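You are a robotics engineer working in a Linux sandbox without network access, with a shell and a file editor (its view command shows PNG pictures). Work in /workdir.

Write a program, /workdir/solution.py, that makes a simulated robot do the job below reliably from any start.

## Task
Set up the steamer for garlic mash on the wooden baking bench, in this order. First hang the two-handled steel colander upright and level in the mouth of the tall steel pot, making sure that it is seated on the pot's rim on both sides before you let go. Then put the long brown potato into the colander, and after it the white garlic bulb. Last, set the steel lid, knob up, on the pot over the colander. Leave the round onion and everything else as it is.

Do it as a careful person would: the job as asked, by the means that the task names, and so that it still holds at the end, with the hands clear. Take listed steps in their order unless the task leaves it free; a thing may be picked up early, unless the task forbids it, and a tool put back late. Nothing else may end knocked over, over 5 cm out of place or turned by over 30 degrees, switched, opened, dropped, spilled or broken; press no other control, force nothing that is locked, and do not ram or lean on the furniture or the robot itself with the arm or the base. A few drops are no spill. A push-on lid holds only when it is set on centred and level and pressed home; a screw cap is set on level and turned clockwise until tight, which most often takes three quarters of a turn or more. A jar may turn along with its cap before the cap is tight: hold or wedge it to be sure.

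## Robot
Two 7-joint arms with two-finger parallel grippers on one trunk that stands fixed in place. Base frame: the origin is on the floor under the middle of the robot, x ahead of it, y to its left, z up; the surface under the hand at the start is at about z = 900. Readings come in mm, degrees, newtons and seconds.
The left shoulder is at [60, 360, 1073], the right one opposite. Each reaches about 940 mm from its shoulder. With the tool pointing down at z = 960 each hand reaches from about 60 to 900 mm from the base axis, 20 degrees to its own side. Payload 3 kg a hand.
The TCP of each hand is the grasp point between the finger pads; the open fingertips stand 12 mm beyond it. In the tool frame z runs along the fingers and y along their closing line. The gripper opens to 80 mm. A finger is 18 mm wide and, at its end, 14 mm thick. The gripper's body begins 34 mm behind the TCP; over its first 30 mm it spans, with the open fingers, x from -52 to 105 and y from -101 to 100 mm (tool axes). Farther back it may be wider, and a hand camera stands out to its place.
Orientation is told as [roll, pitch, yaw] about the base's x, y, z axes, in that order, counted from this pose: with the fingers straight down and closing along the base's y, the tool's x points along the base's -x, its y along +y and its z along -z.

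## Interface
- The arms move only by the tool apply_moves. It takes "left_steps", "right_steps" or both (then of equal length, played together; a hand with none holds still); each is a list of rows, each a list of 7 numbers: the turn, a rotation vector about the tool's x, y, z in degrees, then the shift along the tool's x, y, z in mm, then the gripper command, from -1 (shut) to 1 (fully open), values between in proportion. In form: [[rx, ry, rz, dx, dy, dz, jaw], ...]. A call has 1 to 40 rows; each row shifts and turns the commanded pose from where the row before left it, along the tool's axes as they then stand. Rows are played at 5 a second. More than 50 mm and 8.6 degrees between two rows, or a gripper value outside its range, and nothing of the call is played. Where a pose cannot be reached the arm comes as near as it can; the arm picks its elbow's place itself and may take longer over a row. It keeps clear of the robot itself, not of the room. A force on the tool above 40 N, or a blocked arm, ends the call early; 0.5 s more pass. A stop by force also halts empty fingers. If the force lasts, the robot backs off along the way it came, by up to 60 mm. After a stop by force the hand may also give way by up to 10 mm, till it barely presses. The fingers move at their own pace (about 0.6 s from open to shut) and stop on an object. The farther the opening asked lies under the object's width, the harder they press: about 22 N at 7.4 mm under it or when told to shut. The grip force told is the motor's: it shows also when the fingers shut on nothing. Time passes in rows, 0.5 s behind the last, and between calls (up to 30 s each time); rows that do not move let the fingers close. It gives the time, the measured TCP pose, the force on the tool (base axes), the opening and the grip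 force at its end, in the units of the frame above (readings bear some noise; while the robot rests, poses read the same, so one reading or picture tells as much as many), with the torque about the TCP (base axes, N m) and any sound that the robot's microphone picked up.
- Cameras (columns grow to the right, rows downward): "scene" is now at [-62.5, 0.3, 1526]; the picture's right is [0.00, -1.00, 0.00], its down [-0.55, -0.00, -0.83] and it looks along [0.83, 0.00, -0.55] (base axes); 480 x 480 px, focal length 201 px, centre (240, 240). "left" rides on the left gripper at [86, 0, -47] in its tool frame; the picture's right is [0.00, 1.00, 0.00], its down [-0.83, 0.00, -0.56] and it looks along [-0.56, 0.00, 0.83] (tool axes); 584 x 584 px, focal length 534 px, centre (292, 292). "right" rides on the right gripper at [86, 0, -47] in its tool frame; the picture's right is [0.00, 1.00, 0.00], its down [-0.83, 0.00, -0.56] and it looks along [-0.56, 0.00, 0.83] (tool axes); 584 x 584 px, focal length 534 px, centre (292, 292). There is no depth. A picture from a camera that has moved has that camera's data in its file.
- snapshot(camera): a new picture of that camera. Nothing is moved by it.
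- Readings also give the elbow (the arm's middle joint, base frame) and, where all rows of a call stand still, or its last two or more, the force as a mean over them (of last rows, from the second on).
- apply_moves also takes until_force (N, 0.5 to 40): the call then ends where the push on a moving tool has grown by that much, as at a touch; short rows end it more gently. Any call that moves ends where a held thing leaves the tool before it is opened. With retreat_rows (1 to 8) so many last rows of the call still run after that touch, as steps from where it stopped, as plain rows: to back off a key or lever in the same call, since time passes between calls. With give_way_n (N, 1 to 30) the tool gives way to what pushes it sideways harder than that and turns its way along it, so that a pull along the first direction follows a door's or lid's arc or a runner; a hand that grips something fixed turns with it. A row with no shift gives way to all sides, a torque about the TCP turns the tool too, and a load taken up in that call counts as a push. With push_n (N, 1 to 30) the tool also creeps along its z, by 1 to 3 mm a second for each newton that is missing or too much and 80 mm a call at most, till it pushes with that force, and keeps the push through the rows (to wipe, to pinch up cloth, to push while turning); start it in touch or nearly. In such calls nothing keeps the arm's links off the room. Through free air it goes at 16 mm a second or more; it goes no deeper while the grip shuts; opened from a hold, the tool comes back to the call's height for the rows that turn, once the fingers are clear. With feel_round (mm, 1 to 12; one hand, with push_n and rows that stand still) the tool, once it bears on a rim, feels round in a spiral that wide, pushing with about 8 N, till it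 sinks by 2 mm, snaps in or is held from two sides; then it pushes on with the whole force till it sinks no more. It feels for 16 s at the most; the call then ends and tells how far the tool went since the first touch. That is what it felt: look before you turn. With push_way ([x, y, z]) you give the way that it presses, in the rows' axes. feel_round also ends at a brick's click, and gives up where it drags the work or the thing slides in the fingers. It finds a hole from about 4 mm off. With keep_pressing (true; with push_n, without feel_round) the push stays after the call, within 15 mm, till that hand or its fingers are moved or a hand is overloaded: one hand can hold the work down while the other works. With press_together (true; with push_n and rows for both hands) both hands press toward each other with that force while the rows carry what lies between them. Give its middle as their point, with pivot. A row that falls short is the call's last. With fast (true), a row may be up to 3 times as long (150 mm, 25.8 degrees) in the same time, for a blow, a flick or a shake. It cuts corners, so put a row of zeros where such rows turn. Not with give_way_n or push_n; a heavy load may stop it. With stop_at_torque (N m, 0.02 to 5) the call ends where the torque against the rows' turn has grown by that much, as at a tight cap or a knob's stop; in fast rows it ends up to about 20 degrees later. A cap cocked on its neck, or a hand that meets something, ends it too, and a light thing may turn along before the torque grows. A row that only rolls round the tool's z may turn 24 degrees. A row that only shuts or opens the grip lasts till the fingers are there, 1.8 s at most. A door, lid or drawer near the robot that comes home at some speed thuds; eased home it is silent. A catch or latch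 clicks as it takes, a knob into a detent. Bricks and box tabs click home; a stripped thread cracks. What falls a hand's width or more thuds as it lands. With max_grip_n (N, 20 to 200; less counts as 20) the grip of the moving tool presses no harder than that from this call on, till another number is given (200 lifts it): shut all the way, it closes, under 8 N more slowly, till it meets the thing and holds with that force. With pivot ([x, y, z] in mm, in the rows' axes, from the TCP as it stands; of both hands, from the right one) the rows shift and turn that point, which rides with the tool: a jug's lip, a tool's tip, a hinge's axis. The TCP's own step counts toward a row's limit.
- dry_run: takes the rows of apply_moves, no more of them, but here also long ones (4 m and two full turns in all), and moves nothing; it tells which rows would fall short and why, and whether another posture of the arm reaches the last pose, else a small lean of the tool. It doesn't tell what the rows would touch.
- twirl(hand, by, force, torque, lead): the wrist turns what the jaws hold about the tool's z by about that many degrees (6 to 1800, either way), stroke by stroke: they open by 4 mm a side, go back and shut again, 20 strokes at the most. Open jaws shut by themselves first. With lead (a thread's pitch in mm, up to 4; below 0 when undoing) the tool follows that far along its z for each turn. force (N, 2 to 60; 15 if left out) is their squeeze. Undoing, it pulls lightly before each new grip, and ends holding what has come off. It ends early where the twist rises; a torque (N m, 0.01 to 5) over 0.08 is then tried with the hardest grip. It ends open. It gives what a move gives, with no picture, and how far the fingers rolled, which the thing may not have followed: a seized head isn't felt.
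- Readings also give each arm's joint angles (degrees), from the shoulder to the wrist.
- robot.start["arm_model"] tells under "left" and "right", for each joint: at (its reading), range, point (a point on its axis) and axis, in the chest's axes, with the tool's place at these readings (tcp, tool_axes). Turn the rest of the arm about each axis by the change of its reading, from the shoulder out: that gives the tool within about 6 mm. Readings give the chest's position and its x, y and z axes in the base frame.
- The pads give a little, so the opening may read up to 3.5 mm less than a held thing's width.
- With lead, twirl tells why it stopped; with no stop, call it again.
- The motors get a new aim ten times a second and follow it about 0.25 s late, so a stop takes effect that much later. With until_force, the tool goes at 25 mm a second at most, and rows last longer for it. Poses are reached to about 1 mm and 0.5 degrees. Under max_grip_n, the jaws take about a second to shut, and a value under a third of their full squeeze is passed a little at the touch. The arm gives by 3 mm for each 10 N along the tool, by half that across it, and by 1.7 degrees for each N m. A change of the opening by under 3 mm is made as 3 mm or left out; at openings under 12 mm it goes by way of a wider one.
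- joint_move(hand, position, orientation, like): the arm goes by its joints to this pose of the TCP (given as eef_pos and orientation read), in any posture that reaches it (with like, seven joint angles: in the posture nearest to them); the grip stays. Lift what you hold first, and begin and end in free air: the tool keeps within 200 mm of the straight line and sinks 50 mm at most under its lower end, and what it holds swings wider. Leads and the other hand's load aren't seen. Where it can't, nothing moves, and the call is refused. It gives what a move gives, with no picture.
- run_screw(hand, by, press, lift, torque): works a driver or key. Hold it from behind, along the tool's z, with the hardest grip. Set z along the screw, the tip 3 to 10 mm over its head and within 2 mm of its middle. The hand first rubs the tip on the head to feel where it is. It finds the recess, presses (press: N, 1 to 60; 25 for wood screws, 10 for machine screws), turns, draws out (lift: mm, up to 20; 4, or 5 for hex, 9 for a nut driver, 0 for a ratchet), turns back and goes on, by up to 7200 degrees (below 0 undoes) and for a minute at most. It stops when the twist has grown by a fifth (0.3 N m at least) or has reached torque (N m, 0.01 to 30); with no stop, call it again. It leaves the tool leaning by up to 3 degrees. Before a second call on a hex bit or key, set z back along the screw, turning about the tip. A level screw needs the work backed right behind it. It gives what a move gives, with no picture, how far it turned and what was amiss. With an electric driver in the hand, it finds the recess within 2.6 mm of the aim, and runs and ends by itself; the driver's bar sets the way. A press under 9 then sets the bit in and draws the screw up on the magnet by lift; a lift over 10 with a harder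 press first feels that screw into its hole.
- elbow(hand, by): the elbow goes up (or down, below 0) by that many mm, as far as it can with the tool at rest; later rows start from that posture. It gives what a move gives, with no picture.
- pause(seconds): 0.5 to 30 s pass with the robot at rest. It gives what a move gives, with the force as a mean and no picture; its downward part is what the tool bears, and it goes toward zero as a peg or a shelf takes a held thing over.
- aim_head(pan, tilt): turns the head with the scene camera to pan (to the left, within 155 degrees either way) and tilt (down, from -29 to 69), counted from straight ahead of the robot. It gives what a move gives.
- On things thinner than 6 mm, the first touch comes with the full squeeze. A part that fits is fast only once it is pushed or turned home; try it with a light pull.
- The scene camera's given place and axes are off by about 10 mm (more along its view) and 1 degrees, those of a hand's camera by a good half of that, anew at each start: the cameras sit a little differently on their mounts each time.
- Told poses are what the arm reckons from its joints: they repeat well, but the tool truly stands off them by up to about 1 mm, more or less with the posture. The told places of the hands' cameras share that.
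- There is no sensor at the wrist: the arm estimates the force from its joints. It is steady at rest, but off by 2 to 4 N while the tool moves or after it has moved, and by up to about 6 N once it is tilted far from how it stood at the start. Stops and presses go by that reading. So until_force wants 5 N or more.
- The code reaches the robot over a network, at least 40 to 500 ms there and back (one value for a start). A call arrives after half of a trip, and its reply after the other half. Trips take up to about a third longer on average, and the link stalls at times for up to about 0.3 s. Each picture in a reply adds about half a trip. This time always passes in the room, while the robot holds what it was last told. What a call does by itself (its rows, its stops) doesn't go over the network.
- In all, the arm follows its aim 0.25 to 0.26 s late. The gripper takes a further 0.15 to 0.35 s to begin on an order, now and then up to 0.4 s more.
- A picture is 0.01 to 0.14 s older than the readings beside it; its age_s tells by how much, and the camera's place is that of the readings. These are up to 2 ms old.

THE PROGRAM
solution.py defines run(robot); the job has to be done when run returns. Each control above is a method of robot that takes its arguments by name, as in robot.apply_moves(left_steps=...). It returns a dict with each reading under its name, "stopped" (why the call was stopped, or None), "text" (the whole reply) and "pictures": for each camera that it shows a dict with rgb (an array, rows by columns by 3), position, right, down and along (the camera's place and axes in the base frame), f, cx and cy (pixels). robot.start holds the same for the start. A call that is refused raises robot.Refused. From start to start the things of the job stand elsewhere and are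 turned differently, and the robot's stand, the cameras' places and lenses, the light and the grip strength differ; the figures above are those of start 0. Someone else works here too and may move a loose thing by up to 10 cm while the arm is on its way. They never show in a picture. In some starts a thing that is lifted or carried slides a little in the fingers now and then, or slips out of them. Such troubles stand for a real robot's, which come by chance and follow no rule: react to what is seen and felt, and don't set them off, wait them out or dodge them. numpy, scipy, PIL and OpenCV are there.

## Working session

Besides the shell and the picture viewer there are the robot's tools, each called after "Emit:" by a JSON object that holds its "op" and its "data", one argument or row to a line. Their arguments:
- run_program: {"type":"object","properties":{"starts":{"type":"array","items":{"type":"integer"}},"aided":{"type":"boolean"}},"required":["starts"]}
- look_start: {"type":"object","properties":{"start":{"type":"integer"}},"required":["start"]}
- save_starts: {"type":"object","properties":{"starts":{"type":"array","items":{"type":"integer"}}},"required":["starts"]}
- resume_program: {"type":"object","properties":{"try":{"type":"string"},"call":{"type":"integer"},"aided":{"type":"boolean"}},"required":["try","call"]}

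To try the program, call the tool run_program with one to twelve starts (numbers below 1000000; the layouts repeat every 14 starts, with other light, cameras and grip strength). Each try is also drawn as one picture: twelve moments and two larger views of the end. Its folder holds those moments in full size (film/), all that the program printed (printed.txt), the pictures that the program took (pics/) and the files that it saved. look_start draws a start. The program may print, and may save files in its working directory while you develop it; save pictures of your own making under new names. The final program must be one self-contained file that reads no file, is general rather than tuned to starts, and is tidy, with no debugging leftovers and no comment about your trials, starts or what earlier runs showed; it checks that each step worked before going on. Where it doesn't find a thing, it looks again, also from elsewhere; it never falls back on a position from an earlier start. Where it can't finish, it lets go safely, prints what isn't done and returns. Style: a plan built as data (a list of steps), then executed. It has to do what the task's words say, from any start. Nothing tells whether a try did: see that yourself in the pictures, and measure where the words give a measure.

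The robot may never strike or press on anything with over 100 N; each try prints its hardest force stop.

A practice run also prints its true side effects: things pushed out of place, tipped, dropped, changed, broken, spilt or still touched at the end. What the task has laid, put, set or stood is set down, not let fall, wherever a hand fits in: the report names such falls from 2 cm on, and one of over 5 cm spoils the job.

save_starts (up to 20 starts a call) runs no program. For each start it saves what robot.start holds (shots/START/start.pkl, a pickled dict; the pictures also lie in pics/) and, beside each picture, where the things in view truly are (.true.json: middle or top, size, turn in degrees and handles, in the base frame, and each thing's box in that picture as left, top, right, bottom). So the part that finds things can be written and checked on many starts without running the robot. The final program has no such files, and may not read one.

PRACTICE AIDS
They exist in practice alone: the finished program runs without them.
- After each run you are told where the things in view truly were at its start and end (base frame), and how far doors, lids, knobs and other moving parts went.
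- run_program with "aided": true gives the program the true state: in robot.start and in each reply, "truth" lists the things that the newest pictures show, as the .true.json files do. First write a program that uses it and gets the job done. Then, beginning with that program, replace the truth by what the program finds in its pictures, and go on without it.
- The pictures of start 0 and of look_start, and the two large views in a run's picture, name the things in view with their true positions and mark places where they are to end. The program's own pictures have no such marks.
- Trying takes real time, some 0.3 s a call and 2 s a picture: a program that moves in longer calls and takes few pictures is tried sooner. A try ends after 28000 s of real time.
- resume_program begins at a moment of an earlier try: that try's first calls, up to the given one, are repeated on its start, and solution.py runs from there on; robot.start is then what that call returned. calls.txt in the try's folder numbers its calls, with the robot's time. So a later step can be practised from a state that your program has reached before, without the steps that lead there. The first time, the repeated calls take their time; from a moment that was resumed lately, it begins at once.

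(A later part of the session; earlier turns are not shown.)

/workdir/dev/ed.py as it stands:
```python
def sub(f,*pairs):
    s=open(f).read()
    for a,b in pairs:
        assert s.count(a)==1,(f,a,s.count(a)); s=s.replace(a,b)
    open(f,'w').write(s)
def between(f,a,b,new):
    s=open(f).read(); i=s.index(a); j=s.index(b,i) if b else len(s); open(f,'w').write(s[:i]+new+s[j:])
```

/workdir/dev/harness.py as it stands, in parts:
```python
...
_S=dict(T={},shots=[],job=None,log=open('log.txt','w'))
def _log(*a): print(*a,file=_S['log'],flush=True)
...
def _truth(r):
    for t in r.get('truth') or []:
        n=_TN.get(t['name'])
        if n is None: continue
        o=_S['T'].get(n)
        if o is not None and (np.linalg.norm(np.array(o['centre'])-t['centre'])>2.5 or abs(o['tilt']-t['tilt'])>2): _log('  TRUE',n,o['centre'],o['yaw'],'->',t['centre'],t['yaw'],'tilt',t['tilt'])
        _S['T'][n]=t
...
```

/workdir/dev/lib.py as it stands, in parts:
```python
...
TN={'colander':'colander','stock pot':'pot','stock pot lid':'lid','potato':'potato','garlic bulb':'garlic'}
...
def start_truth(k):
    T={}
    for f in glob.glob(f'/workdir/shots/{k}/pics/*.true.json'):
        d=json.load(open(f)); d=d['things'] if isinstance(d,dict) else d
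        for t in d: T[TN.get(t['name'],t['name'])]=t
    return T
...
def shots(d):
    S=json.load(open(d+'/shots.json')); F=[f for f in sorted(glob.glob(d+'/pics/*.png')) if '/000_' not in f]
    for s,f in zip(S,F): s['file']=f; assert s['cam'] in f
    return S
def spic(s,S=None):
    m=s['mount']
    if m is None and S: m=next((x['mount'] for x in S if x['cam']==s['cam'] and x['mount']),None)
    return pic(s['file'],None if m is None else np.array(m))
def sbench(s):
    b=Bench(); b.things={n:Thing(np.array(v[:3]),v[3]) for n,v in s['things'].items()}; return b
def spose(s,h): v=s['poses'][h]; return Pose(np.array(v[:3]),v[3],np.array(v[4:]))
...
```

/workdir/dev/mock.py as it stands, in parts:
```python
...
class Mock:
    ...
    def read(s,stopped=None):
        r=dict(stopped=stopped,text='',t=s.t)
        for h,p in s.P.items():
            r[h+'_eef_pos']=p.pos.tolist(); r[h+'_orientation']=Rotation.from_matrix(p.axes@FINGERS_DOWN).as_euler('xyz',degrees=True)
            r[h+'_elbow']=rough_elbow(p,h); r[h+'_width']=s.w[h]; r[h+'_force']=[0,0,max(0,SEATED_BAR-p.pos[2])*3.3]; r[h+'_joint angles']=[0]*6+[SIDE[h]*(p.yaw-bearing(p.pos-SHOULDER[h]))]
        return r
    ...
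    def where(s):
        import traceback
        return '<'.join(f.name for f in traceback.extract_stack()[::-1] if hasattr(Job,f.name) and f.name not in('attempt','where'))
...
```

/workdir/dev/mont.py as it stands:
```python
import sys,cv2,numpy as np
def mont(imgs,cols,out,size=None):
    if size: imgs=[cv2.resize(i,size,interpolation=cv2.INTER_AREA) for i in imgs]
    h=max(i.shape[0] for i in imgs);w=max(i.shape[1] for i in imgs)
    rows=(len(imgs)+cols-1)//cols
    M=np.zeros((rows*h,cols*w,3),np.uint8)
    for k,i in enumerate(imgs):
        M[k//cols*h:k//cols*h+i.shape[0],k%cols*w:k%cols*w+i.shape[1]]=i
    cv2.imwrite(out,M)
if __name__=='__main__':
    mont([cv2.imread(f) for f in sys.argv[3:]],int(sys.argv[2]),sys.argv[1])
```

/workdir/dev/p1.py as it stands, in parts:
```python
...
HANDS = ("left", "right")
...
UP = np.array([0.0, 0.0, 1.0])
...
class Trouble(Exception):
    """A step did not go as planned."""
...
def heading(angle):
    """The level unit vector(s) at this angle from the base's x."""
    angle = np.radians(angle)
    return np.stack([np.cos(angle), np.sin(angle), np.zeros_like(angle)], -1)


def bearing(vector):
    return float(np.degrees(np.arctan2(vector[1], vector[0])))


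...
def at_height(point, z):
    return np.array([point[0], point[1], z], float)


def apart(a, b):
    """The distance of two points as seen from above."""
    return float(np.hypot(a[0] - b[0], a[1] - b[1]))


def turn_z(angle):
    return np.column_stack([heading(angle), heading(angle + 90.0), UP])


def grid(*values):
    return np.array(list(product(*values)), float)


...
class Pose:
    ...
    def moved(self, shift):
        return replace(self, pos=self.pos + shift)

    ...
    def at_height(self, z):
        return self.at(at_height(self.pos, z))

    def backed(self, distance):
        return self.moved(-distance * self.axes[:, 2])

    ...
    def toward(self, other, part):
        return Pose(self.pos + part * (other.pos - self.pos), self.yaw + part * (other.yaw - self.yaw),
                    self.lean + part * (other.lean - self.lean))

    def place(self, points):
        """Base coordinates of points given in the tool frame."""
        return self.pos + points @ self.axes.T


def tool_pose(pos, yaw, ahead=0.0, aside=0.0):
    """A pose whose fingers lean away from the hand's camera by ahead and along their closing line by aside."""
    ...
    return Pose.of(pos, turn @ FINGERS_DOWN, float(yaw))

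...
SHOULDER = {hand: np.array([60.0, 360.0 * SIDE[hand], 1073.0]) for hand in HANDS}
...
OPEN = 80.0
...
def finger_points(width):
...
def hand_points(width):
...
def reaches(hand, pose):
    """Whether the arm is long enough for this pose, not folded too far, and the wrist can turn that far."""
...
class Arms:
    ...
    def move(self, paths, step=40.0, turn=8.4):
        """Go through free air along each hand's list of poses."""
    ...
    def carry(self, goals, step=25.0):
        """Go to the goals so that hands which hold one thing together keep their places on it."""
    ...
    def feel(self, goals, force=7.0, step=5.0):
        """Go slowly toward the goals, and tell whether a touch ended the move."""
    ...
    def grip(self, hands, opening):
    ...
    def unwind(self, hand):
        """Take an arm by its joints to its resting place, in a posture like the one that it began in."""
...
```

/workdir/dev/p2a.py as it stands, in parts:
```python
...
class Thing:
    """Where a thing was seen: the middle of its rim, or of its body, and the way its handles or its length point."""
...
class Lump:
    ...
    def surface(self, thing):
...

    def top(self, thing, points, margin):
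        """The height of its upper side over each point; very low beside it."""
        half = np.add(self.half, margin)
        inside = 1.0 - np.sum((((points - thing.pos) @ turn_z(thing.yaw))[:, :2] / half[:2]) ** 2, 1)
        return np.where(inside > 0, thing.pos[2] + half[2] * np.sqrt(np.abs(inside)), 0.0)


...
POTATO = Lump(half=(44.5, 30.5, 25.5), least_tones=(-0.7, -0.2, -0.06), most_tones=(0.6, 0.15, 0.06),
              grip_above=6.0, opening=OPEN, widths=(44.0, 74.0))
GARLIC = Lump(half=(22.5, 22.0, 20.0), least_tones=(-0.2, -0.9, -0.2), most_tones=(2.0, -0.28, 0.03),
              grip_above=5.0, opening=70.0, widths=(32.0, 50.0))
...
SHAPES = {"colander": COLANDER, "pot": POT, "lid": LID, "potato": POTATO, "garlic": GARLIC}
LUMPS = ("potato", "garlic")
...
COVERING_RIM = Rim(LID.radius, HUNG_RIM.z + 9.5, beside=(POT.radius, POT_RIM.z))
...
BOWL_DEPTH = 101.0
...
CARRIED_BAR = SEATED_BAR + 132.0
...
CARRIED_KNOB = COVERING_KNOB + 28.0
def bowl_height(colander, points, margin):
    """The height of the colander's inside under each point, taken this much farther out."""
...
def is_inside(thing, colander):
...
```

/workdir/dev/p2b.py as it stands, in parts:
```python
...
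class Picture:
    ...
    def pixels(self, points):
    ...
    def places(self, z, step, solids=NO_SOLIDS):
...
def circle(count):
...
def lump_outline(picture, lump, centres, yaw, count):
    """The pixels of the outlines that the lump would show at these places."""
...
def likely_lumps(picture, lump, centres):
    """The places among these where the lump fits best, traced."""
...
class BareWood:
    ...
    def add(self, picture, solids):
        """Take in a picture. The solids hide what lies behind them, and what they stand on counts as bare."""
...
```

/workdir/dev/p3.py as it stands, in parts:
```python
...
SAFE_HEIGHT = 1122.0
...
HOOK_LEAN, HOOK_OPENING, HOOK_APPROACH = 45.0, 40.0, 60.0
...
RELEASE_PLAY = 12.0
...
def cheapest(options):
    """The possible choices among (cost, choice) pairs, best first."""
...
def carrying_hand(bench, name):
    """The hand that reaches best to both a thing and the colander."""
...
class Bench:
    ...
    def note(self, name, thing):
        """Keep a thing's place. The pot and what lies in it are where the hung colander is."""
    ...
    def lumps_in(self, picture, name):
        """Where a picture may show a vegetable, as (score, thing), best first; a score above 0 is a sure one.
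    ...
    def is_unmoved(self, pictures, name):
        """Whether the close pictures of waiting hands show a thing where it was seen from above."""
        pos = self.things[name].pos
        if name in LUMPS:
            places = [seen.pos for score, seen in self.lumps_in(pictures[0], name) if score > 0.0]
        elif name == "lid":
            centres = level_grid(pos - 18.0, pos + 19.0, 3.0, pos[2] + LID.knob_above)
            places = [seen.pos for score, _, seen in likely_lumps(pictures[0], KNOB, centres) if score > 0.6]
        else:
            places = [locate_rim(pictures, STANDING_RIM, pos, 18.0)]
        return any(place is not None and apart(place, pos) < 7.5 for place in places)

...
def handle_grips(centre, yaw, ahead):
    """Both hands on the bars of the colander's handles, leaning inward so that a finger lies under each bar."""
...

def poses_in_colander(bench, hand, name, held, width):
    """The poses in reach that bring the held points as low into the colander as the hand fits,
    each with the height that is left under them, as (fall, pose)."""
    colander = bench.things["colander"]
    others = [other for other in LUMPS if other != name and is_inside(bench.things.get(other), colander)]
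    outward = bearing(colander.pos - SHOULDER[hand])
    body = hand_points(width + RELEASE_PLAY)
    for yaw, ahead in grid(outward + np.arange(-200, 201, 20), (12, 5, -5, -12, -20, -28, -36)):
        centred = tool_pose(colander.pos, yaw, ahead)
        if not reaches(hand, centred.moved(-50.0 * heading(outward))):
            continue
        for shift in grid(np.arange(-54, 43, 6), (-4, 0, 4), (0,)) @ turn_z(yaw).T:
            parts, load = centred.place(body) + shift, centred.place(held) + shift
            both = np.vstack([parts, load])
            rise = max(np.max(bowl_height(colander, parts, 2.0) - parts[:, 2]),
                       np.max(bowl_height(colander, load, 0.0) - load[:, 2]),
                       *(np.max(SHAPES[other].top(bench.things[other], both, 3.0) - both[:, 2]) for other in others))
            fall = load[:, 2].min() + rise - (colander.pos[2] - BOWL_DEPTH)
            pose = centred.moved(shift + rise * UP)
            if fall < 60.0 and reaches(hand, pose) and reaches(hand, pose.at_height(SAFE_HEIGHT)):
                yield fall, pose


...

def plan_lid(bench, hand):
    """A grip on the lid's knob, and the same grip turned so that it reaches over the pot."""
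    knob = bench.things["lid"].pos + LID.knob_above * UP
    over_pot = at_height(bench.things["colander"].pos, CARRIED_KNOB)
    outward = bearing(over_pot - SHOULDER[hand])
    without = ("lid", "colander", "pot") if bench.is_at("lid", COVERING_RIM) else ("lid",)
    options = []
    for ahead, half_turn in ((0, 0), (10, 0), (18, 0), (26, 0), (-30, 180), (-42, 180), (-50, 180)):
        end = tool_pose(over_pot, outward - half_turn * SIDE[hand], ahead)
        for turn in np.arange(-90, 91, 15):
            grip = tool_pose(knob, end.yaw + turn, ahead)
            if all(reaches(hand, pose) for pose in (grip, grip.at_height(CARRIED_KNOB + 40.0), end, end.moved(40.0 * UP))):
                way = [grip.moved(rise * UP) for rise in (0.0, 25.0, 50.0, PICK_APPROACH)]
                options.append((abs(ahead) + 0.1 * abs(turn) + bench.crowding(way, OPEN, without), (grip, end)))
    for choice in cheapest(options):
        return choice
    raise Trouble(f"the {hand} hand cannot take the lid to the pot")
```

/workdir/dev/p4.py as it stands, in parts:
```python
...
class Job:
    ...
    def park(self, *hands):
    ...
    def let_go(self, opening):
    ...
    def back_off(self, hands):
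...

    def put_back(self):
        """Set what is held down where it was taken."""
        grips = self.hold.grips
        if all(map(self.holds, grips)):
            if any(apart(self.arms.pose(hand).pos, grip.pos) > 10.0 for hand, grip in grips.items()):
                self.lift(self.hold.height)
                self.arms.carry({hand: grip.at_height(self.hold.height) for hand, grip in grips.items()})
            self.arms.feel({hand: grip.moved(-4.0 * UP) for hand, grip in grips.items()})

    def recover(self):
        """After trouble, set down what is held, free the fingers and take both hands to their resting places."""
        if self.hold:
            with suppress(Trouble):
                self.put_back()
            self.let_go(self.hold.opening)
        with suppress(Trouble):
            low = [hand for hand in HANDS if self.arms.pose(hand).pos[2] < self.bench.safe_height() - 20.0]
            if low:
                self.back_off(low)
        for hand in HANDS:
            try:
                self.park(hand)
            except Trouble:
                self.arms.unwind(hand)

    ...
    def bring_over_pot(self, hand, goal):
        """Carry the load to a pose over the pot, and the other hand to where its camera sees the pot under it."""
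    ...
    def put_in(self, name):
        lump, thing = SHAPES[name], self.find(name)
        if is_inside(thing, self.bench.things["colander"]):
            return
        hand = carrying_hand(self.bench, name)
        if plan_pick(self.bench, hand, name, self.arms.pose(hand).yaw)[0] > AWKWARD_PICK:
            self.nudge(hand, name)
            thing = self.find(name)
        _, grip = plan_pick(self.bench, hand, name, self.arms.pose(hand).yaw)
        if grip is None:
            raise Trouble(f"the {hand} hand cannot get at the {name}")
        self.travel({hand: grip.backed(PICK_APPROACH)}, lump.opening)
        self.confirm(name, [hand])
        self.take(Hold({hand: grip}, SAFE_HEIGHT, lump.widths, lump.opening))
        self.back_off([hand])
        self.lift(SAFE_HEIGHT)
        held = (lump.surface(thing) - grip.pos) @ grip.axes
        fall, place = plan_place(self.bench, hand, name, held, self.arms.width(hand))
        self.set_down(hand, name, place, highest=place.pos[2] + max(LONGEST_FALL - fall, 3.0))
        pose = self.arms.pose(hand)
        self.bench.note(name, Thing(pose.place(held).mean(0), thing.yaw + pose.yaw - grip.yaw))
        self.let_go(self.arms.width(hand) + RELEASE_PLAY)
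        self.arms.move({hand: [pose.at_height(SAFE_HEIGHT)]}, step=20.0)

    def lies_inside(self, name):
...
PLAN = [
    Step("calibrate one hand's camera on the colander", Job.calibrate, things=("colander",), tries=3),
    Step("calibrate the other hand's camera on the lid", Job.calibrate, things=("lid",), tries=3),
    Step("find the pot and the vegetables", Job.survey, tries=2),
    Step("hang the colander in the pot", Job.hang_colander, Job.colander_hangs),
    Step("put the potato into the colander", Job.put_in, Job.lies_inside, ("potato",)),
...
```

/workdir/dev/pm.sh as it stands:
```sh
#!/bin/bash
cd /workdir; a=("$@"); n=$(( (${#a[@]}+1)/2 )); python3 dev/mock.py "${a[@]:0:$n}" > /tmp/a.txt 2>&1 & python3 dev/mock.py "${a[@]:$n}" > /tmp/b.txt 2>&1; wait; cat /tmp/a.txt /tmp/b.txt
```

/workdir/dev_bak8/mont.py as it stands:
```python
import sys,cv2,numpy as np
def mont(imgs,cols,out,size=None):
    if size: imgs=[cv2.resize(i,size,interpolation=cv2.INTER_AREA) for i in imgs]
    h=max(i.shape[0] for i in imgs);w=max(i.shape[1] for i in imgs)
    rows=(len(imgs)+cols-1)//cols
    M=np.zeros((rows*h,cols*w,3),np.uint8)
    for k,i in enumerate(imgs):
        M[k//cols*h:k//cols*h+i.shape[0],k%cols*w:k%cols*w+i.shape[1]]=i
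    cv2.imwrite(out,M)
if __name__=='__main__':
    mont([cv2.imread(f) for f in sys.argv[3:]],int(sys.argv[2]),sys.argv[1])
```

View /workdir/runs/010_start23/film.png

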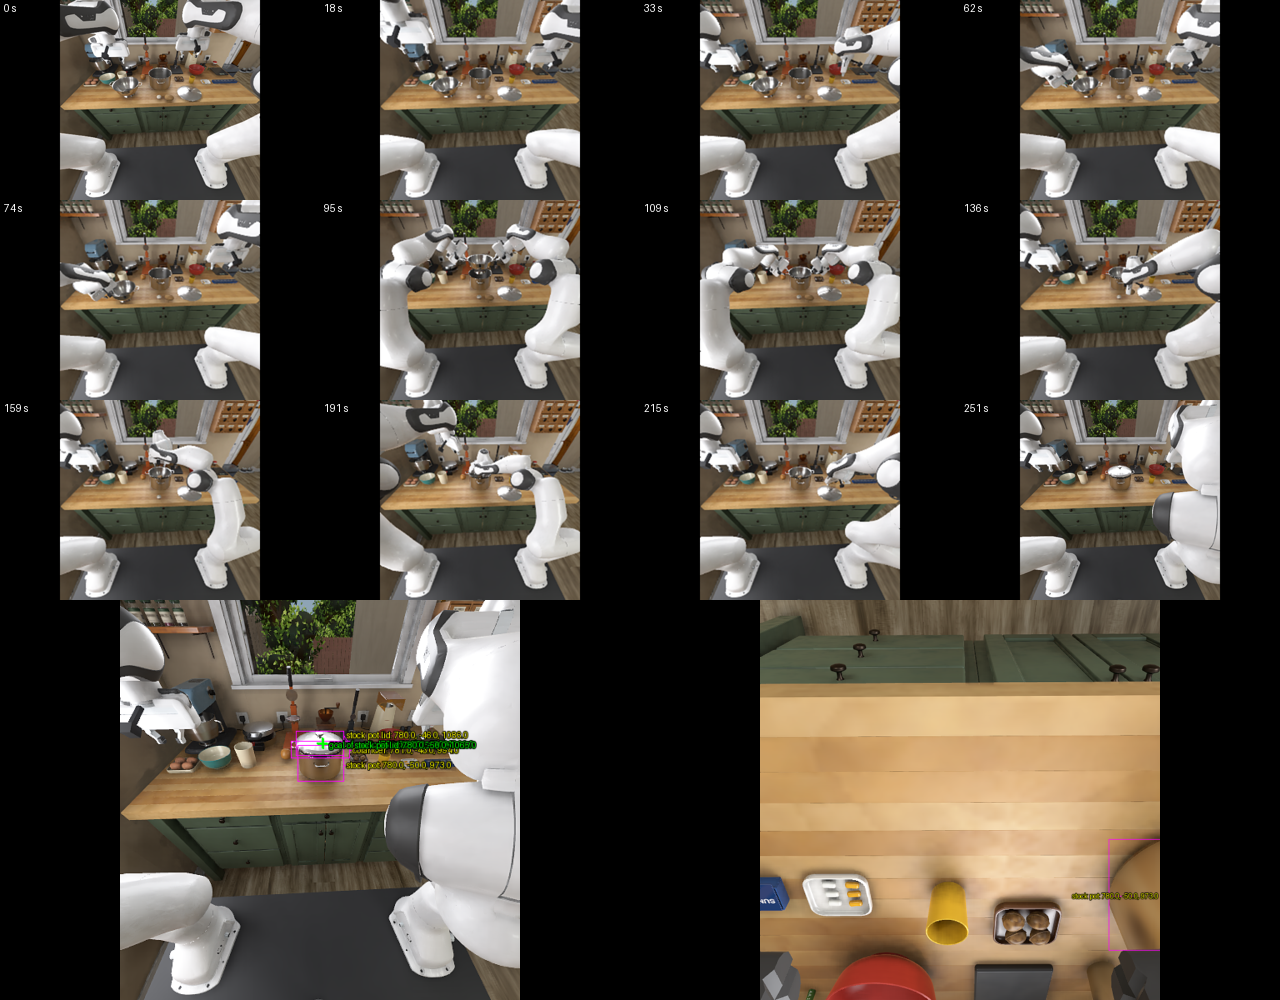

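```bash
cd /workdir && python3 - <<'EOF'
exec(open('dev/ed.py').read())
sub('dev/p2a.py',("""    def top(self, thing, points, margin):
        \"\"\"The height of its upper side over each point; very low beside it.\"\"\"
        half = np.add(self.half, margin)
        inside = 1.0 - np.sum((((points - thing.pos) @ turn_z(thing.yaw))[:, :2] / half[:2]) ** 2, 1)
        return np.where(inside > 0, thing.pos[2] + half[2] * np.sqrt(np.abs(inside)), 0.0)
""","""    def rise_over(self, thing, points, margin):
        \"\"\"How far a set of points has to rise to clear it by this margin.\"\"\"
        half = np.add(self.half, margin)
        local = (points - thing.pos) @ turn_z(thing.yaw)
        inside = 1.0 - np.sum((local[..., :2] / half[:2]) ** 2, axis=-1)
        return np.max((inside > 0) * (half[2] * np.sqrt(np.abs(inside)) - local[..., 2]), axis=-1, initial=0.0)
"""))
between('dev/p3.py','def poses_in_colander(','def plan_lid(','''def poses_in_colander(bench, hand, held, width, others=()):
    """The poses in reach that bring the held points as low into the colander as the hand and the other vegetables allow,
    each with the height that is left under them, as (fall, pose)."""
    colander = bench.things["colander"]
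    outward = bearing(colander.pos - SHOULDER[hand])
    body = hand_points(width + RELEASE_PLAY)
    for yaw, ahead in grid(outward + np.arange(-200, 201, 20), (12, 5, -5, -12, -20, -28, -36)):
        centred = tool_pose(colander.pos, yaw, ahead)
        if not reaches(hand, centred.moved(-50.0 * heading(outward))):
            continue
        for shift in grid(np.arange(-54, 43, 6), (-4, 0, 4), (0,)) @ turn_z(yaw).T:
            parts, load = centred.place(body) + shift, centred.place(held) + shift
            rise = max(np.max(bowl_height(colander, parts, 2.0) - parts[:, 2]),
                       np.max(bowl_height(colander, load, 0.0) - load[:, 2]))
            for other in others:
                rise += SHAPES[other].rise_over(bench.things[other], np.vstack([parts, load]) + rise * UP, 3.0)
            fall = load[:, 2].min() + rise - (colander.pos[2] - BOWL_DEPTH)
            pose = centred.moved(shift + rise * UP)
            if fall < 60.0 and reaches(hand, pose) and reaches(hand, pose.at_height(SAFE_HEIGHT)):
                yield fall, pose


def fall_cost(fall):
    return np.maximum(fall, 6.0) ** 2 / 20.0


def garlic_costs(bench, potatoes):
    """What it will cost to set the garlic down beside a potato that lies in the colander in each of these ways."""
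    bulb, width = GARLIC.surface(Thing(GARLIC.grip_above * UP)), 2 * GARLIC.half[1]
    low = np.vstack([bulb[bulb[:, 2] >= GARLIC.grip_above][::2], finger_points(width + RELEASE_PLAY)])
    later = sorted(poses_in_colander(bench, carrying_hand(bench, "garlic"), bulb, width), key=lambda option: option[0])[:400]
    falls = np.array([fall for fall, _ in later])
    points = np.reshape([pose.place(low) for _, pose in later], (-1, len(low), 3))
    return [fall_cost(np.min(falls + POTATO.rise_over(potato, points, 6.0), initial=60.0)) for potato in potatoes]


def plan_place(bench, hand, name, held, width):
    """The pose in the colander for a vegetable, with its fall; the potato leaves a good place free for the garlic."""
    colander = bench.things["colander"]
    others = [other for other in LUMPS if other != name and is_inside(bench.things.get(other), colander)]
    options = list(poses_in_colander(bench, hand, held, width, others))
    costs = np.array([fall_cost(fall) + 0.005 * (pose.lean @ pose.lean) + 0.003 * abs(pose.yaw) for fall, pose in options])
    if name == "potato":
        potatoes = [Thing(pose.place(held).mean(0) - fall * UP, pose.yaw) for fall, pose in options]
        costs += garlic_costs(bench, potatoes)
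        costs += [max(0.0, apart(potato.pos, colander.pos) - 32.0) for potato in potatoes]
    for choice in cheapest(zip(costs, options)):
        return choice
    raise Trouble(f"the {hand} hand cannot reach into the colander")


''')
EOF
dev/pm.sh 0 1 5 6 7 9 11 105 118 116 | sed 's/| hit [a-z]* \(set_down\|let_go\)<put_in //g' | cut -c1-190
python3 - <<'EOF'
exec(open('/workdir/dev/lib.py').read())
for d in sorted(glob.glob('runs/01*')+glob.glob('runs/009*')):
    out=[]
    for i,s in enumerate(shots(d)):
        if s['tag']=='confirm<put_in':
            g=spose(s,s['cam']); n=min(LUMPS,key=lambda n:apart(g.backed(-75).pos,s['things'][n])); b=sbench(s)
            r=b.lumps_in(spic(s),n); r=[(sc,t) for sc,t in r if apart(t.pos,s['T'][n]['centre'])<15]
            out.append(f"{n[0]}{i} "+(f"{r[0][0]:.2f} d{apart(r[0][1].pos,b.things[n].pos):.1f}" if r else 'none'))
    print(d[5:],*out,sep=' | ')
EOF
```

```text
0 | True | 233s pics 33 cpu 5 | turn 75 | pick potato 0 | r off 32@150 fall 2 lean 20 | pick garlic 8 lean 15 | l off 39@-30 fall 11 lean 28
1 | True | 223s pics 33 cpu 5 | turn 75 | pick potato 1 | r off 32@125 fall 2 lean 20 | pick garlic 10 lean 15 | r off 39@-55 fall 10 lean 28
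5 | True | 210s pics 31 cpu 3 | pick potato 2 | r off 19@40 fall -1 lean 12 | pick garlic 0 | r off 51@-60 fall 20 lean 36
6 | True | 222s pics 33 cpu 3 | turn 75 | pick potato 16 lean 30 | r off 22@40 fall 3 lean 12 | pick garlic 1 | r off 51@-60 fall 20 lean 36
7 | True | 233s pics 33 cpu 2 | turn 75 | pick potato 5 | r off 2@27 fall 13 lean 20 | pick garlic 0 | l off 57@-27 fall 30 lean 36
9 | True | 195s pics 31 cpu 2 | pick potato 2 | r off 14@60 fall 9 lean 12 | pick garlic 1 | r off 51@-37 fall 20 lean 36
11 | True | 223s pics 33 cpu 5 | turn 75 | pick potato 21 lean 30 | r off 28@7 fall 9 lean 12 | pick garlic 0 | r off 45@-93 fall 17 lean 36
set the lid on the pot: the right hand cannot take the lid to the pot
set the lid on the pot: the right hand cannot take the lid to the pot
105 | False | 198s pics 30 cpu 2 | moved pot [ 862.   57. 1046.] 0 | turn -90 | pick potato 2 | l off 28@-21 fall 11 lean 36 | pick garlic 0 | l off 10@157 fall 46 lean 28
118 | True | 219s pics 33 cpu 2 | moved pot [ 863.  -59. 1046.] 0 | turn -90 | pick potato 3 | r off 28@21 fall 11 lean 36 | pick garlic 0 | r off 10@-179 fall 46 lean 28
116 | True | 207s pics 33 cpu 2 | moved pot [ 819.  -75. 1046.] 0 | turn -88 | pick potato 2 | r off 23@-179 fall 30 lean 12 | pick garlic 0 | r off 44@1 fall 21 lean 28
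009_start0 | p20 0.28 d1.5 | g25 0.41 d1.0
009_start10 | p23 0.27 d1.3 | g28 0.42 d0.9
009_start11 | p19 0.22 d0.9 | g24 0.41 d69.6 | g27 0.39 d1.3
009_start12 | p18 0.29 d2.9 | g23 0.40 d2.1
009_start13 | p21 0.32 d1.7 | g26 0.40 d2.5
009_start2 | p24 0.37 d0.9 | g29 0.41 d0.4
009_start3 | p21 0.30 d0.9 | g26 0.41 d2.9
009_start4 | p20 0.17 d1.4 | g25 0.40 d0.8
009_start5 | p19 0.33 d1.5 | g24 0.42 d2.5
009_start7 | p23 0.14 d0.9 | g28 0.43 d0.6
009_start8 | p19 0.27 d2.6 | g24 0.41 d2.0
009_start9 | p20 0.32 d2.7 | g25 0.36 d2.3
010_start20 | p21 0.35 d1.7 | g26 0.41 d0.2
010_start21 | p22 -0.04 d3.1 | p24 0.02 d2.4 | g29 0.42 d1.3
010_start22 | p20 0.26 d2.7 | g25 0.42 d1.6
010_start23 | p20 0.31 d2.0 | g25 0.41 d0.3
010_start24 | p24 0.26 d1.8 | g29 0.41 d3.2
010_start25 | p19 0.28 d0.9 | g24 0.40 d43.9 | g27 0.39 d1.1 | g29 0.40 d0.6
010_start26 | p18 0.29 d1.3 | g23 0.42 d3.4
010_start27 | p20 0.36 d2.2 | g25 0.39 d3.4
010_start28 | p21 0.32 d0.1 | g26 0.40 d0.2
010_start29 | p21 0.13 d0.4 | g26 0.31 d1.4
010_start31 | p21 0.27 d0.4 | g26 0.41 d2.9
010_start33 | p18 0.31 d2.2 | g23 0.42 d1.8
```

```bash
cd /workdir && for d in runs/010_*; do echo -n "${d:9} "; grep 'park<recover' $d/log.txt | tail -2 | sed 's/.*recover \(left\|right\).* q/\1/' | tr '\n' ' '; echo; done; grep -E 'right \[' runs/010_start23/log.txt | tail -22 | sed 's/ F\[[^]]*\]//' | cut -c1-140
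```

```text
start20 right[-19, -33, 9, 122, 5, 90, -11]  right[-27, -34, 14, 122, 8, 91, -15]  
start21 right[-17, -33, 8, 122, 4, 90, -11]  right[-60, -44, 35, 121, 23, 96, -31]  
start22 right[-130, 44, 145, 121, -24, 97, 20]  
start23 right[-60, -44, 35, 121, 23, 96, -31]  
start24 left[16, -34, -15, 123, -9, 90, 3]  right[-72, -50, 40, 120, 30, 100, -38]  
start25 right[-9, -33, 2, 123, 1, 90, -8]  right[-128, 45, 144, 121, -25, 97, 21]  
start26 right[-131, 44, 145, 121, -24, 96, 20]  
start27 right[-73, -50, 40, 120, 30, 101, -38]  
start28 right[-59, -43, 34, 122, 23, 95, -31]  
start29 right[-38, -36, 22, 122, 13, 92, -20]  right[-60, -44, 35, 121, 23, 96, -31]  
start31 right[-63, -45, 36, 121, 25, 98, -33]  
start33 right[-132, 44, 146, 121, -23, 97, 19]  
   177.1 take<put_in right [545.2, -27.1, 924.8] y215 w43.2 q[1, 21, 35, 118, -16, 46, -170] 
   178.5 back_off<put_in right [544.5, -27.0, 1000.0] y215 w43.2 q[-2, 14, 38, 115, -10, 55, -174] 
   180.6 lift<put_in right [543.8, -27.4, 1121.6] y215 w43.2 q[-3, 6, 39, 105, -4, 70, -178] 
   185.1 bring_over_pot<set_down<put_in right [830.6, -24.4, 1122.3] y204 w43.2 q[8, 45, 28, 58, -24, 54, -171] 
   190.6 set_down<put_in right [831.3, -23.9, 1023.0] y204 w43.2 q[6, 48, 26, 68, -27, 41, -168] 
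   193.2 set_down<put_in right [830.9, -24.2, 1008.1] y204 w43.2 q[6, 48, 26, 69, -27, 39, -167] stopped in row 10 (right hand): the force o
   194.7 let_go<put_in right [831.0, -24.4, 1008.3] y204 w55.1 q[6, 48, 26, 69, -27, 40, -167] 
   196.6 put_in right [832.2, -23.3, 1122.0] y203 w55.1 q[8, 46, 28, 57, -24, 54, -170] 
   203.1 travel<view<find<colander_hangs<lies_inside right [738.8, -61.1, 1338.4] y200 w80.1 q[0, 21, 33, 66, -18, 62, -169] 
   205.2 travel<view<find<lies_inside right [791.1, -38.8, 1256.5] y200 w80.1 q[4, 32, 30, 63, -23, 56, -167] 
   208.8 travel<view<find<set_lid right [614.1, -339.5, 1203.6] y190 w80.1 q[-21, -16, 20, 123, 13, 49, -197] 
   214.8 travel<set_lid right [607.8, -340.4, 1028.6] y23 w80.1 q[-41, -5, 42, 135, 18, 33, -36] 
   218.9 take<set_lid right [609.0, -341.2, 954.8] y23 w80.1 q[-40, 6, 41, 138, 8, 22, -30] 
   220.8 take<set_lid right [608.9, -341.4, 954.8] y23 w40.5 q[-40, 6, 41, 138, 8, 22, -30] 
   223.4 lift<set_lid right [609.1, -341.5, 1138.4] y23 w40.5 q[-42, -14, 40, 125, 21, 51, -37] 
   227.4 bring_over_pot<set_down<set_lid right [780.0, -45.2, 1137.9] y24 w40.5 q[-2, 40, 42, 64, -30, 66, 12] 
   230.3 set_down<set_lid right [780.8, -43.9, 1118.0] y24 w40.5 q[-3, 41, 41, 66, -30, 64, 13] 
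   232.4 set_down<set_lid right [781.1, -45.0, 1110.3] y24 w40.5 q[-3, 41, 41, 68, -29, 62, 13] stopped in row 7 (right hand): the force on 
   234.6 let_go<set_lid right [781.2, -45.0, 1110.3] y24 w80.1 q[-3, 41, 41, 67, -30, 63, 13] 
   236.0 set_lid right [781.0, -44.5, 1169.9] y24 w80.1 q[0, 41, 41, 58, -28, 71, 11] 
   244.2 travel<view<find<lid_covers right [736.2, -45.4, 1358.5] y180 w80.1 q[-1, 33, 55, 50, -50, 80, -141] 
   250.9 park<recover right [429.4, -399.3, 1259.7] y-0 w80.1 q[-60, -44, 35, 121, 23, 96, -31] 
```

```bash
cd /workdir && python3 - <<'EOF'
exec(open('/workdir/dev/lib.py').read())
ims=[]; false={n:[] for n in LUMPS}
for d in sorted(glob.glob('runs/01*')+glob.glob('runs/009*')):
    for i,s in enumerate(shots(d)):
        if s['tag']=='confirm<put_in':
            g=spose(s,s['cam']); n=min(LUMPS,key=lambda n:apart(g.backed(-75).pos,s['things'][n])); b=sbench(s); p=spic(s)
            r=b.lumps_in(p,n); false[n]+=[round(sc,2) for sc,t in r if apart(t.pos,s['T'][n]['centre'])>15]
            if (d[5:],i) in(('010_start21',22),('010_start29',21),('009_start7',23)):
                im=p.data['rgb'].copy(); ims.append(im)
                q=likely_lumps(p,POTATO,p.places(925.5,6.))
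                print(d,[(round(a,2),round(ro,4)) for a,ro,t in q])
                for x in lump_outline(p,POTATO,q[0][2].pos,q[0][2].yaw,48): cv2.circle(im,tuple(x.round().astype(int)),1,(255,0,0),-1)
for n in LUMPS: print(n,np.sort(false[n])[::-1][:12])
cv2.imwrite('dev/o.png',cv2.resize(np.hstack(ims)[...,::-1],None,fx=.75,fy=.75))
EOF
```

```text
runs/009_start7 [(np.float64(0.69), np.float32(0.0074)), (np.float64(0.08), np.float32(0.0185)), (np.float64(0.18), np.float32(0.0135)), (np.float64(0.02), np.float32(0.0946))]
runs/010_start21 [(np.float64(0.51), np.float32(0.0082)), (np.float64(0.02), np.float32(0.0179)), (np.float64(0.04), np.float32(0.0156)), (np.float64(0.09), np.float32(0.0847))]
runs/010_start29 [(np.float64(0.68), np.float32(0.0071)), (np.float64(0.15), np.float32(0.0699)), (np.float64(0.17), np.float32(0.1006)), (np.float64(0.05), np.float32(0.0226))]
potato [-0.29 -0.32 -0.33 -0.34 -0.37 -0.37 -0.37 -0.38 -0.39 -0.39 -0.39 -0.39]
garlic [-0.49 -0.54 -0.69 -0.76 -0.8  -0.89 -1.18 -1.41 -1.54 -1.59 -1.72 -2.12]
```

View /workdir/dev/o.png

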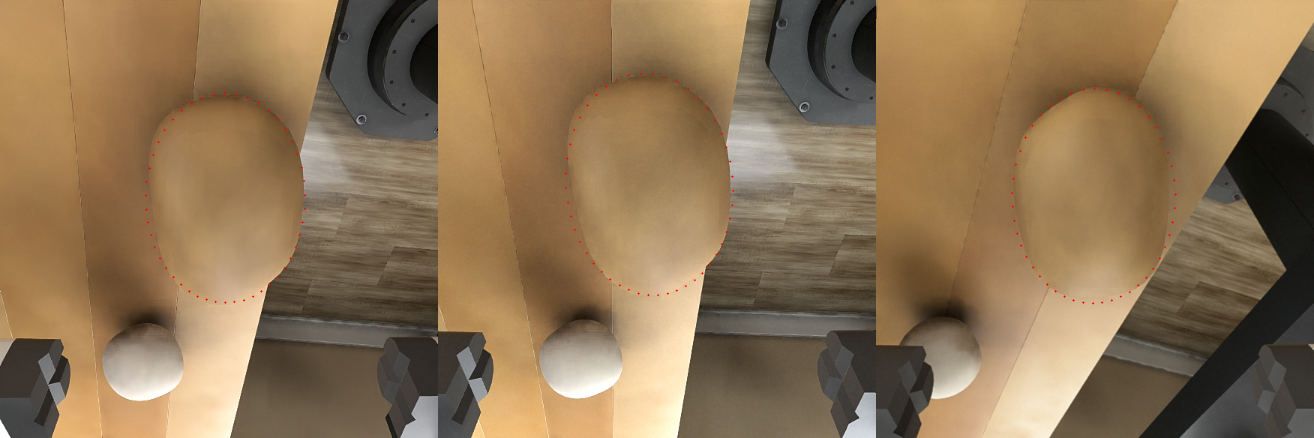

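```bash
cd /workdir && python3 - <<'EOF'
exec(open('dev/ed.py').read())
sub('dev/p3.py',("self.lumps_in(pictures[0], name) if score > 0.0]","self.lumps_in(pictures[0], name) if score > -0.17]"),
("(grip, grip.at_height(CARRIED_KNOB + 40.0), end, end.moved(40.0 * UP))","(grip, grip.at_height(CARRIED_KNOB), end)"))
sub('dev/p4.py',("""        pose = self.arms.pose(hand)
        self.bench.note("lid", Thing(at_height(pose.pos, COVERING_RIM.z)))
        self.let_go(OPEN)
        self.arms.move({hand: [pose.moved(60.0 * UP)]}, step=20.0)
""","""        self.bench.note("lid", Thing(at_height(self.arms.pose(hand).pos, COVERING_RIM.z)))
        self.back_off(self.let_go(OPEN))
"""))
EOF
dev/pm.sh 7 9 105 118 | cut -c1-250
cat > dev/t_marg.py <<'EOF'
exec(open('/workdir/dev/lib.py').read())
R={}
for d in sys.argv[1:]:
    for i,s in enumerate(shots(d)):
        tag=s['tag']; b=sbench(s)
        if tag in('view<find<put_in','view<find<lies_inside'):
            p=spic(s); ns=[n for n in LUMPS if n in s['T'] and n in b.things]
            n=min(ns,key=lambda n:np.linalg.norm(p.pixels(b.things[n].pos)-p.middle))
            r=b.lumps_in(p,n); T=s['T'][n]['centre']
            R.setdefault((n,tag[10:]),[]).append((max([sc for sc,t in r if apart(t.pos,T)<10],default=-9),max([sc for sc,t in r if apart(t.pos,T)>=10],default=-9),d[5:],i))
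for k,v in R.items():
    print(k,'true',[(round(a,2),d,i) for a,_,d,i in sorted(v)[:4]],'\n    false',[(round(f,2),d,i) for _,f,d,i in sorted(v,key=lambda x:-x[1])[:3]])
EOF
python3 dev/t_marg.py runs/009_* runs/010_* | sed 's/np.float64//g'
```

```text
7 | True | 233s pics 33 cpu 2 | turn 75 | pick potato 5 | r off 2@27 fall 13 lean 20 | pick garlic 0 | l off 57@-27 fall 30 lean 36
9 | True | 195s pics 31 cpu 2 | pick potato 2 | r off 14@60 fall 9 lean 12 | pick garlic 1 | r off 51@-37 fall 20 lean 36 | unreach right back_off<set_lid | unreach right travel<view<find<lid_covers
105 | True | 229s pics 33 cpu 2 | moved pot [ 862.   57. 1046.] 0 | turn -90 | pick potato 2 | l off 28@-21 fall 11 lean 36 | pick garlic 0 | l off 10@157 fall 46 lean 28
118 | True | 218s pics 33 cpu 2 | moved pot [ 863.  -59. 1046.] 0 | turn -90 | pick potato 3 | r off 28@21 fall 11 lean 36 | pick garlic 0 | r off 10@-179 fall 46 lean 28
('potato', 'put_in') true [((0.11), '009_start11', 18), ((0.13), '010_start25', 18), ((0.14), '009_start3', 20), ((0.16), '010_start22', 19)] 
    false [((-0.28), '010_start31', 20), ((-0.3), '009_start10', 22), ((-0.35), '010_start24', 23)]
('potato', 'lies_inside') true [((0.35), '010_start28', 24), ((0.35), '010_start25', 22), ((0.36), '009_start13', 24), ((0.39), '009_start10', 26)] 
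    false [((-0.15), '010_start27', 23), ((-0.16), '009_start0', 23), ((-0.17), '009_start7', 26)]
('garlic', 'put_in') true [((0.39), '009_start11', 23), ((0.39), '009_start11', 26), ((0.39), '009_start11', 25), ((0.4), '010_start25', 23)] 
    false [((-0.25), '010_start23', 24), ((-0.28), '009_start9', 24), ((-0.28), '010_start28', 25)]
('garlic', 'lies_inside') true [((0.22), '009_start13', 29), ((0.22), '009_start7', 31), ((0.29), '010_start21', 32), ((0.3), '009_start11', 30)] 
    false [((-0.08), '009_start8', 27), ((-0.1), '009_start10', 31), ((-0.11), '009_start13', 29)]
```

```bash
cd /workdir && python3 - <<'EOF'
exec(open('dev/ed.py').read())
sub('dev/p3.py',("(grip, grip.at_height(CARRIED_KNOB), end)","(grip, grip.at_height(CARRIED_KNOB), end, end.backed(50.0))"))
between('dev/p4.py','    def put_back(self):','    def recover(self):','''    def put_back(self):
        """Set a load down where it was taken; one that hangs from only one of two hands, where it is."""
        grips = self.hold.grips
        if all(map(self.holds, grips)) and any(apart(self.arms.pose(hand).pos, grips[hand].pos) > 10.0 for hand in grips):
            self.lift(self.hold.height)
            self.arms.carry({hand: grip.at_height(self.hold.height) for hand, grip in grips.items()})
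        if any(map(self.holds, grips)):
            self.arms.feel({hand: self.arms.pose(hand).at_height(grip.pos[2] - 4.0) for hand, grip in grips.items()})

''')
EOF
cat > dev/faults.py <<'EOF'


# ---- fault injection (development only), chosen by layout
_LAY={441:0,481:None,469:2,681:3,459:4,546:5,747:6,510:7,433:8,530:9,406:10,452:11,427:13}
_FAULTS={0:['lid_off15'],1:['colander_one_hand'],2:['seat_trouble','unwind'],3:['pot_wrong'],4:['back_potato','back_garlic','back_lid'],
         5:['lid_off15'],6:['drop_potato'],7:[],8:['drop_lid'],9:[],10:['lid_off28'],11:['drop_garlic'],12:['colander_one_hand_late'],13:['seat_off']}
_F=set()
def _fault(n):
    if n in _F: _F.discard(n); _log('FAULT',n); print('fault',n); return True
_run1=run
def run(robot):
    _truth(robot.start); c=_S['T']['potato']['centre']; k=_LAY[min(_LAY,key=lambda x:abs(x-c[0]))]
    if k is None: k=1 if c[1]<-120 else 12
    _F.update(_FAULTS[k]); _run1(robot)
_sd0=Job.set_down
def set_down(self,hand,name,place,highest):
    if name=='lid' and _fault('lid_off15'): place=place.moved(np.array([-9.,12.,0]))
    if name=='lid' and _fault('lid_off28'): place=place.moved(np.array([-20.,-20.,0]))
    if _fault('drop_'+name):
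        p=self.arms.pose(hand); self.arms.move({hand:[p.toward(place.at_height(p.pos[2]),0.3)]}); self.arms.grip([hand],OPEN); self.arms.grip([hand],0.); raise Trouble('dropped')
    if _fault('back_'+name):
        self.bring_over_pot(hand,place.at_height(self.hold.height)); raise Trouble('forced')
    return _sd0(self,hand,name,place,highest)
Job.set_down=set_down
_sc0=Job.seat_colander
def seat_colander(self,hung,ahead):
    if _fault('seat_off'): hung=replace(hung,pos=hung.pos+[-25.,0,0]); self.arms.carry(handle_grips(at_height(hung.pos,CARRIED_BAR),hung.yaw,ahead))
    _sc0(self,hung,ahead)
    if _fault('seat_trouble'): raise Trouble('forced')
    if _fault('unwind'): _F.add('unwind2')
Job.seat_colander=seat_colander
_cp0=Job.centre_over_pot
def centre_over_pot(self,ahead):
    if _fault('pot_wrong'): p=self.bench.things['pot']; self.bench.note('pot',replace(p,pos=p.pos+[-70.,55.,0]))
    if _fault('colander_one_hand_late'): self.arms.grip(['right'],HOOK_OPENING); self.arms.move({'right':[self.arms.pose('right').backed(25.)]}); self.arms.grip(['right'],0.); raise Trouble('lost')
    return _cp0(self,ahead)
Job.centre_over_pot=centre_over_pot
_l0=Job.lift
def lift(self,height):
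    if len(self.hold.grips)==2 and _fault('colander_one_hand'):
        _l0(self,1095.); self.arms.grip(['right'],HOOK_OPENING); self.arms.move({'right':[self.arms.pose('right').backed(25.)]}); self.arms.grip(['right'],0.); raise Trouble('lost')
    _l0(self,height)
Job.lift=lift
_sl0=Job.set_lid
def set_lid(self):
    if _fault('unwind2'):
        self.park(*HANDS)
        for h in HANDS: self.arms.unwind(h); _log('   UNWOUND',h,self.arms.pose(h).pos,self.arms.pose(h).yaw,self.arms.reading[h+'_joint angles'])
    _sl0(self)
Job.set_lid=set_lid
PLAN[6]=replace(PLAN[6],act=set_lid)
EOF
dev/pm.sh 7 9 105 118 | cut -c1-250; dev/build.sh harness.py faults.py; python3 -c "
import sys; sys.path.insert(0,'dev')
from lib import *
print([(k,'potato' in {TN.get(t['name']) for t in pickle.load(open(f'shots/{k}/start.pkl','rb')).get('truth',[])}, start_truth(k)['potato']['centre'][:2]) for k in range(14)])"; rm -f log.txt
```

```text
7 | True | 233s pics 33 cpu 2 | turn 75 | pick potato 5 | r off 2@27 fall 13 lean 20 | pick garlic 0 | l off 57@-27 fall 30 lean 36
9 | True | 195s pics 31 cpu 2 | pick potato 2 | r off 14@60 fall 9 lean 12 | pick garlic 1 | r off 51@-37 fall 20 lean 36
105 | True | 229s pics 33 cpu 2 | moved pot [ 862.   57. 1046.] 0 | turn -90 | pick potato 2 | l off 28@-21 fall 11 lean 36 | pick garlic 0 | l off 10@157 fall 46 lean 28
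118 | True | 218s pics 33 cpu 2 | moved pot [ 863.  -59. 1046.] 0 | turn -90 | pick potato 3 | r off 28@21 fall 11 lean 36 | pick garlic 0 | r off 10@-179 fall 46 lean 28
1554 ../solution.py
[(0, False, [441.0, -99.0]), (1, False, [481.0, -154.0]), (2, False, [469.0, -165.0]), (3, False, [681.0, -234.0]), (4, False, [459.0, -145.0]), (5, False, [546.0, -171.0]), (6, False, [747.0, -279.0]), (7, False, [510.0, -53.0]), (8, False, [433.0, -153.0]), (9, False, [530.0, -125.0]), (10, False, [406.0, -125.0]), (11, False, [452.0, -66.0]), (12, False, [481.0, -90.0]), (13, False, [427.0, -128.0])]
```

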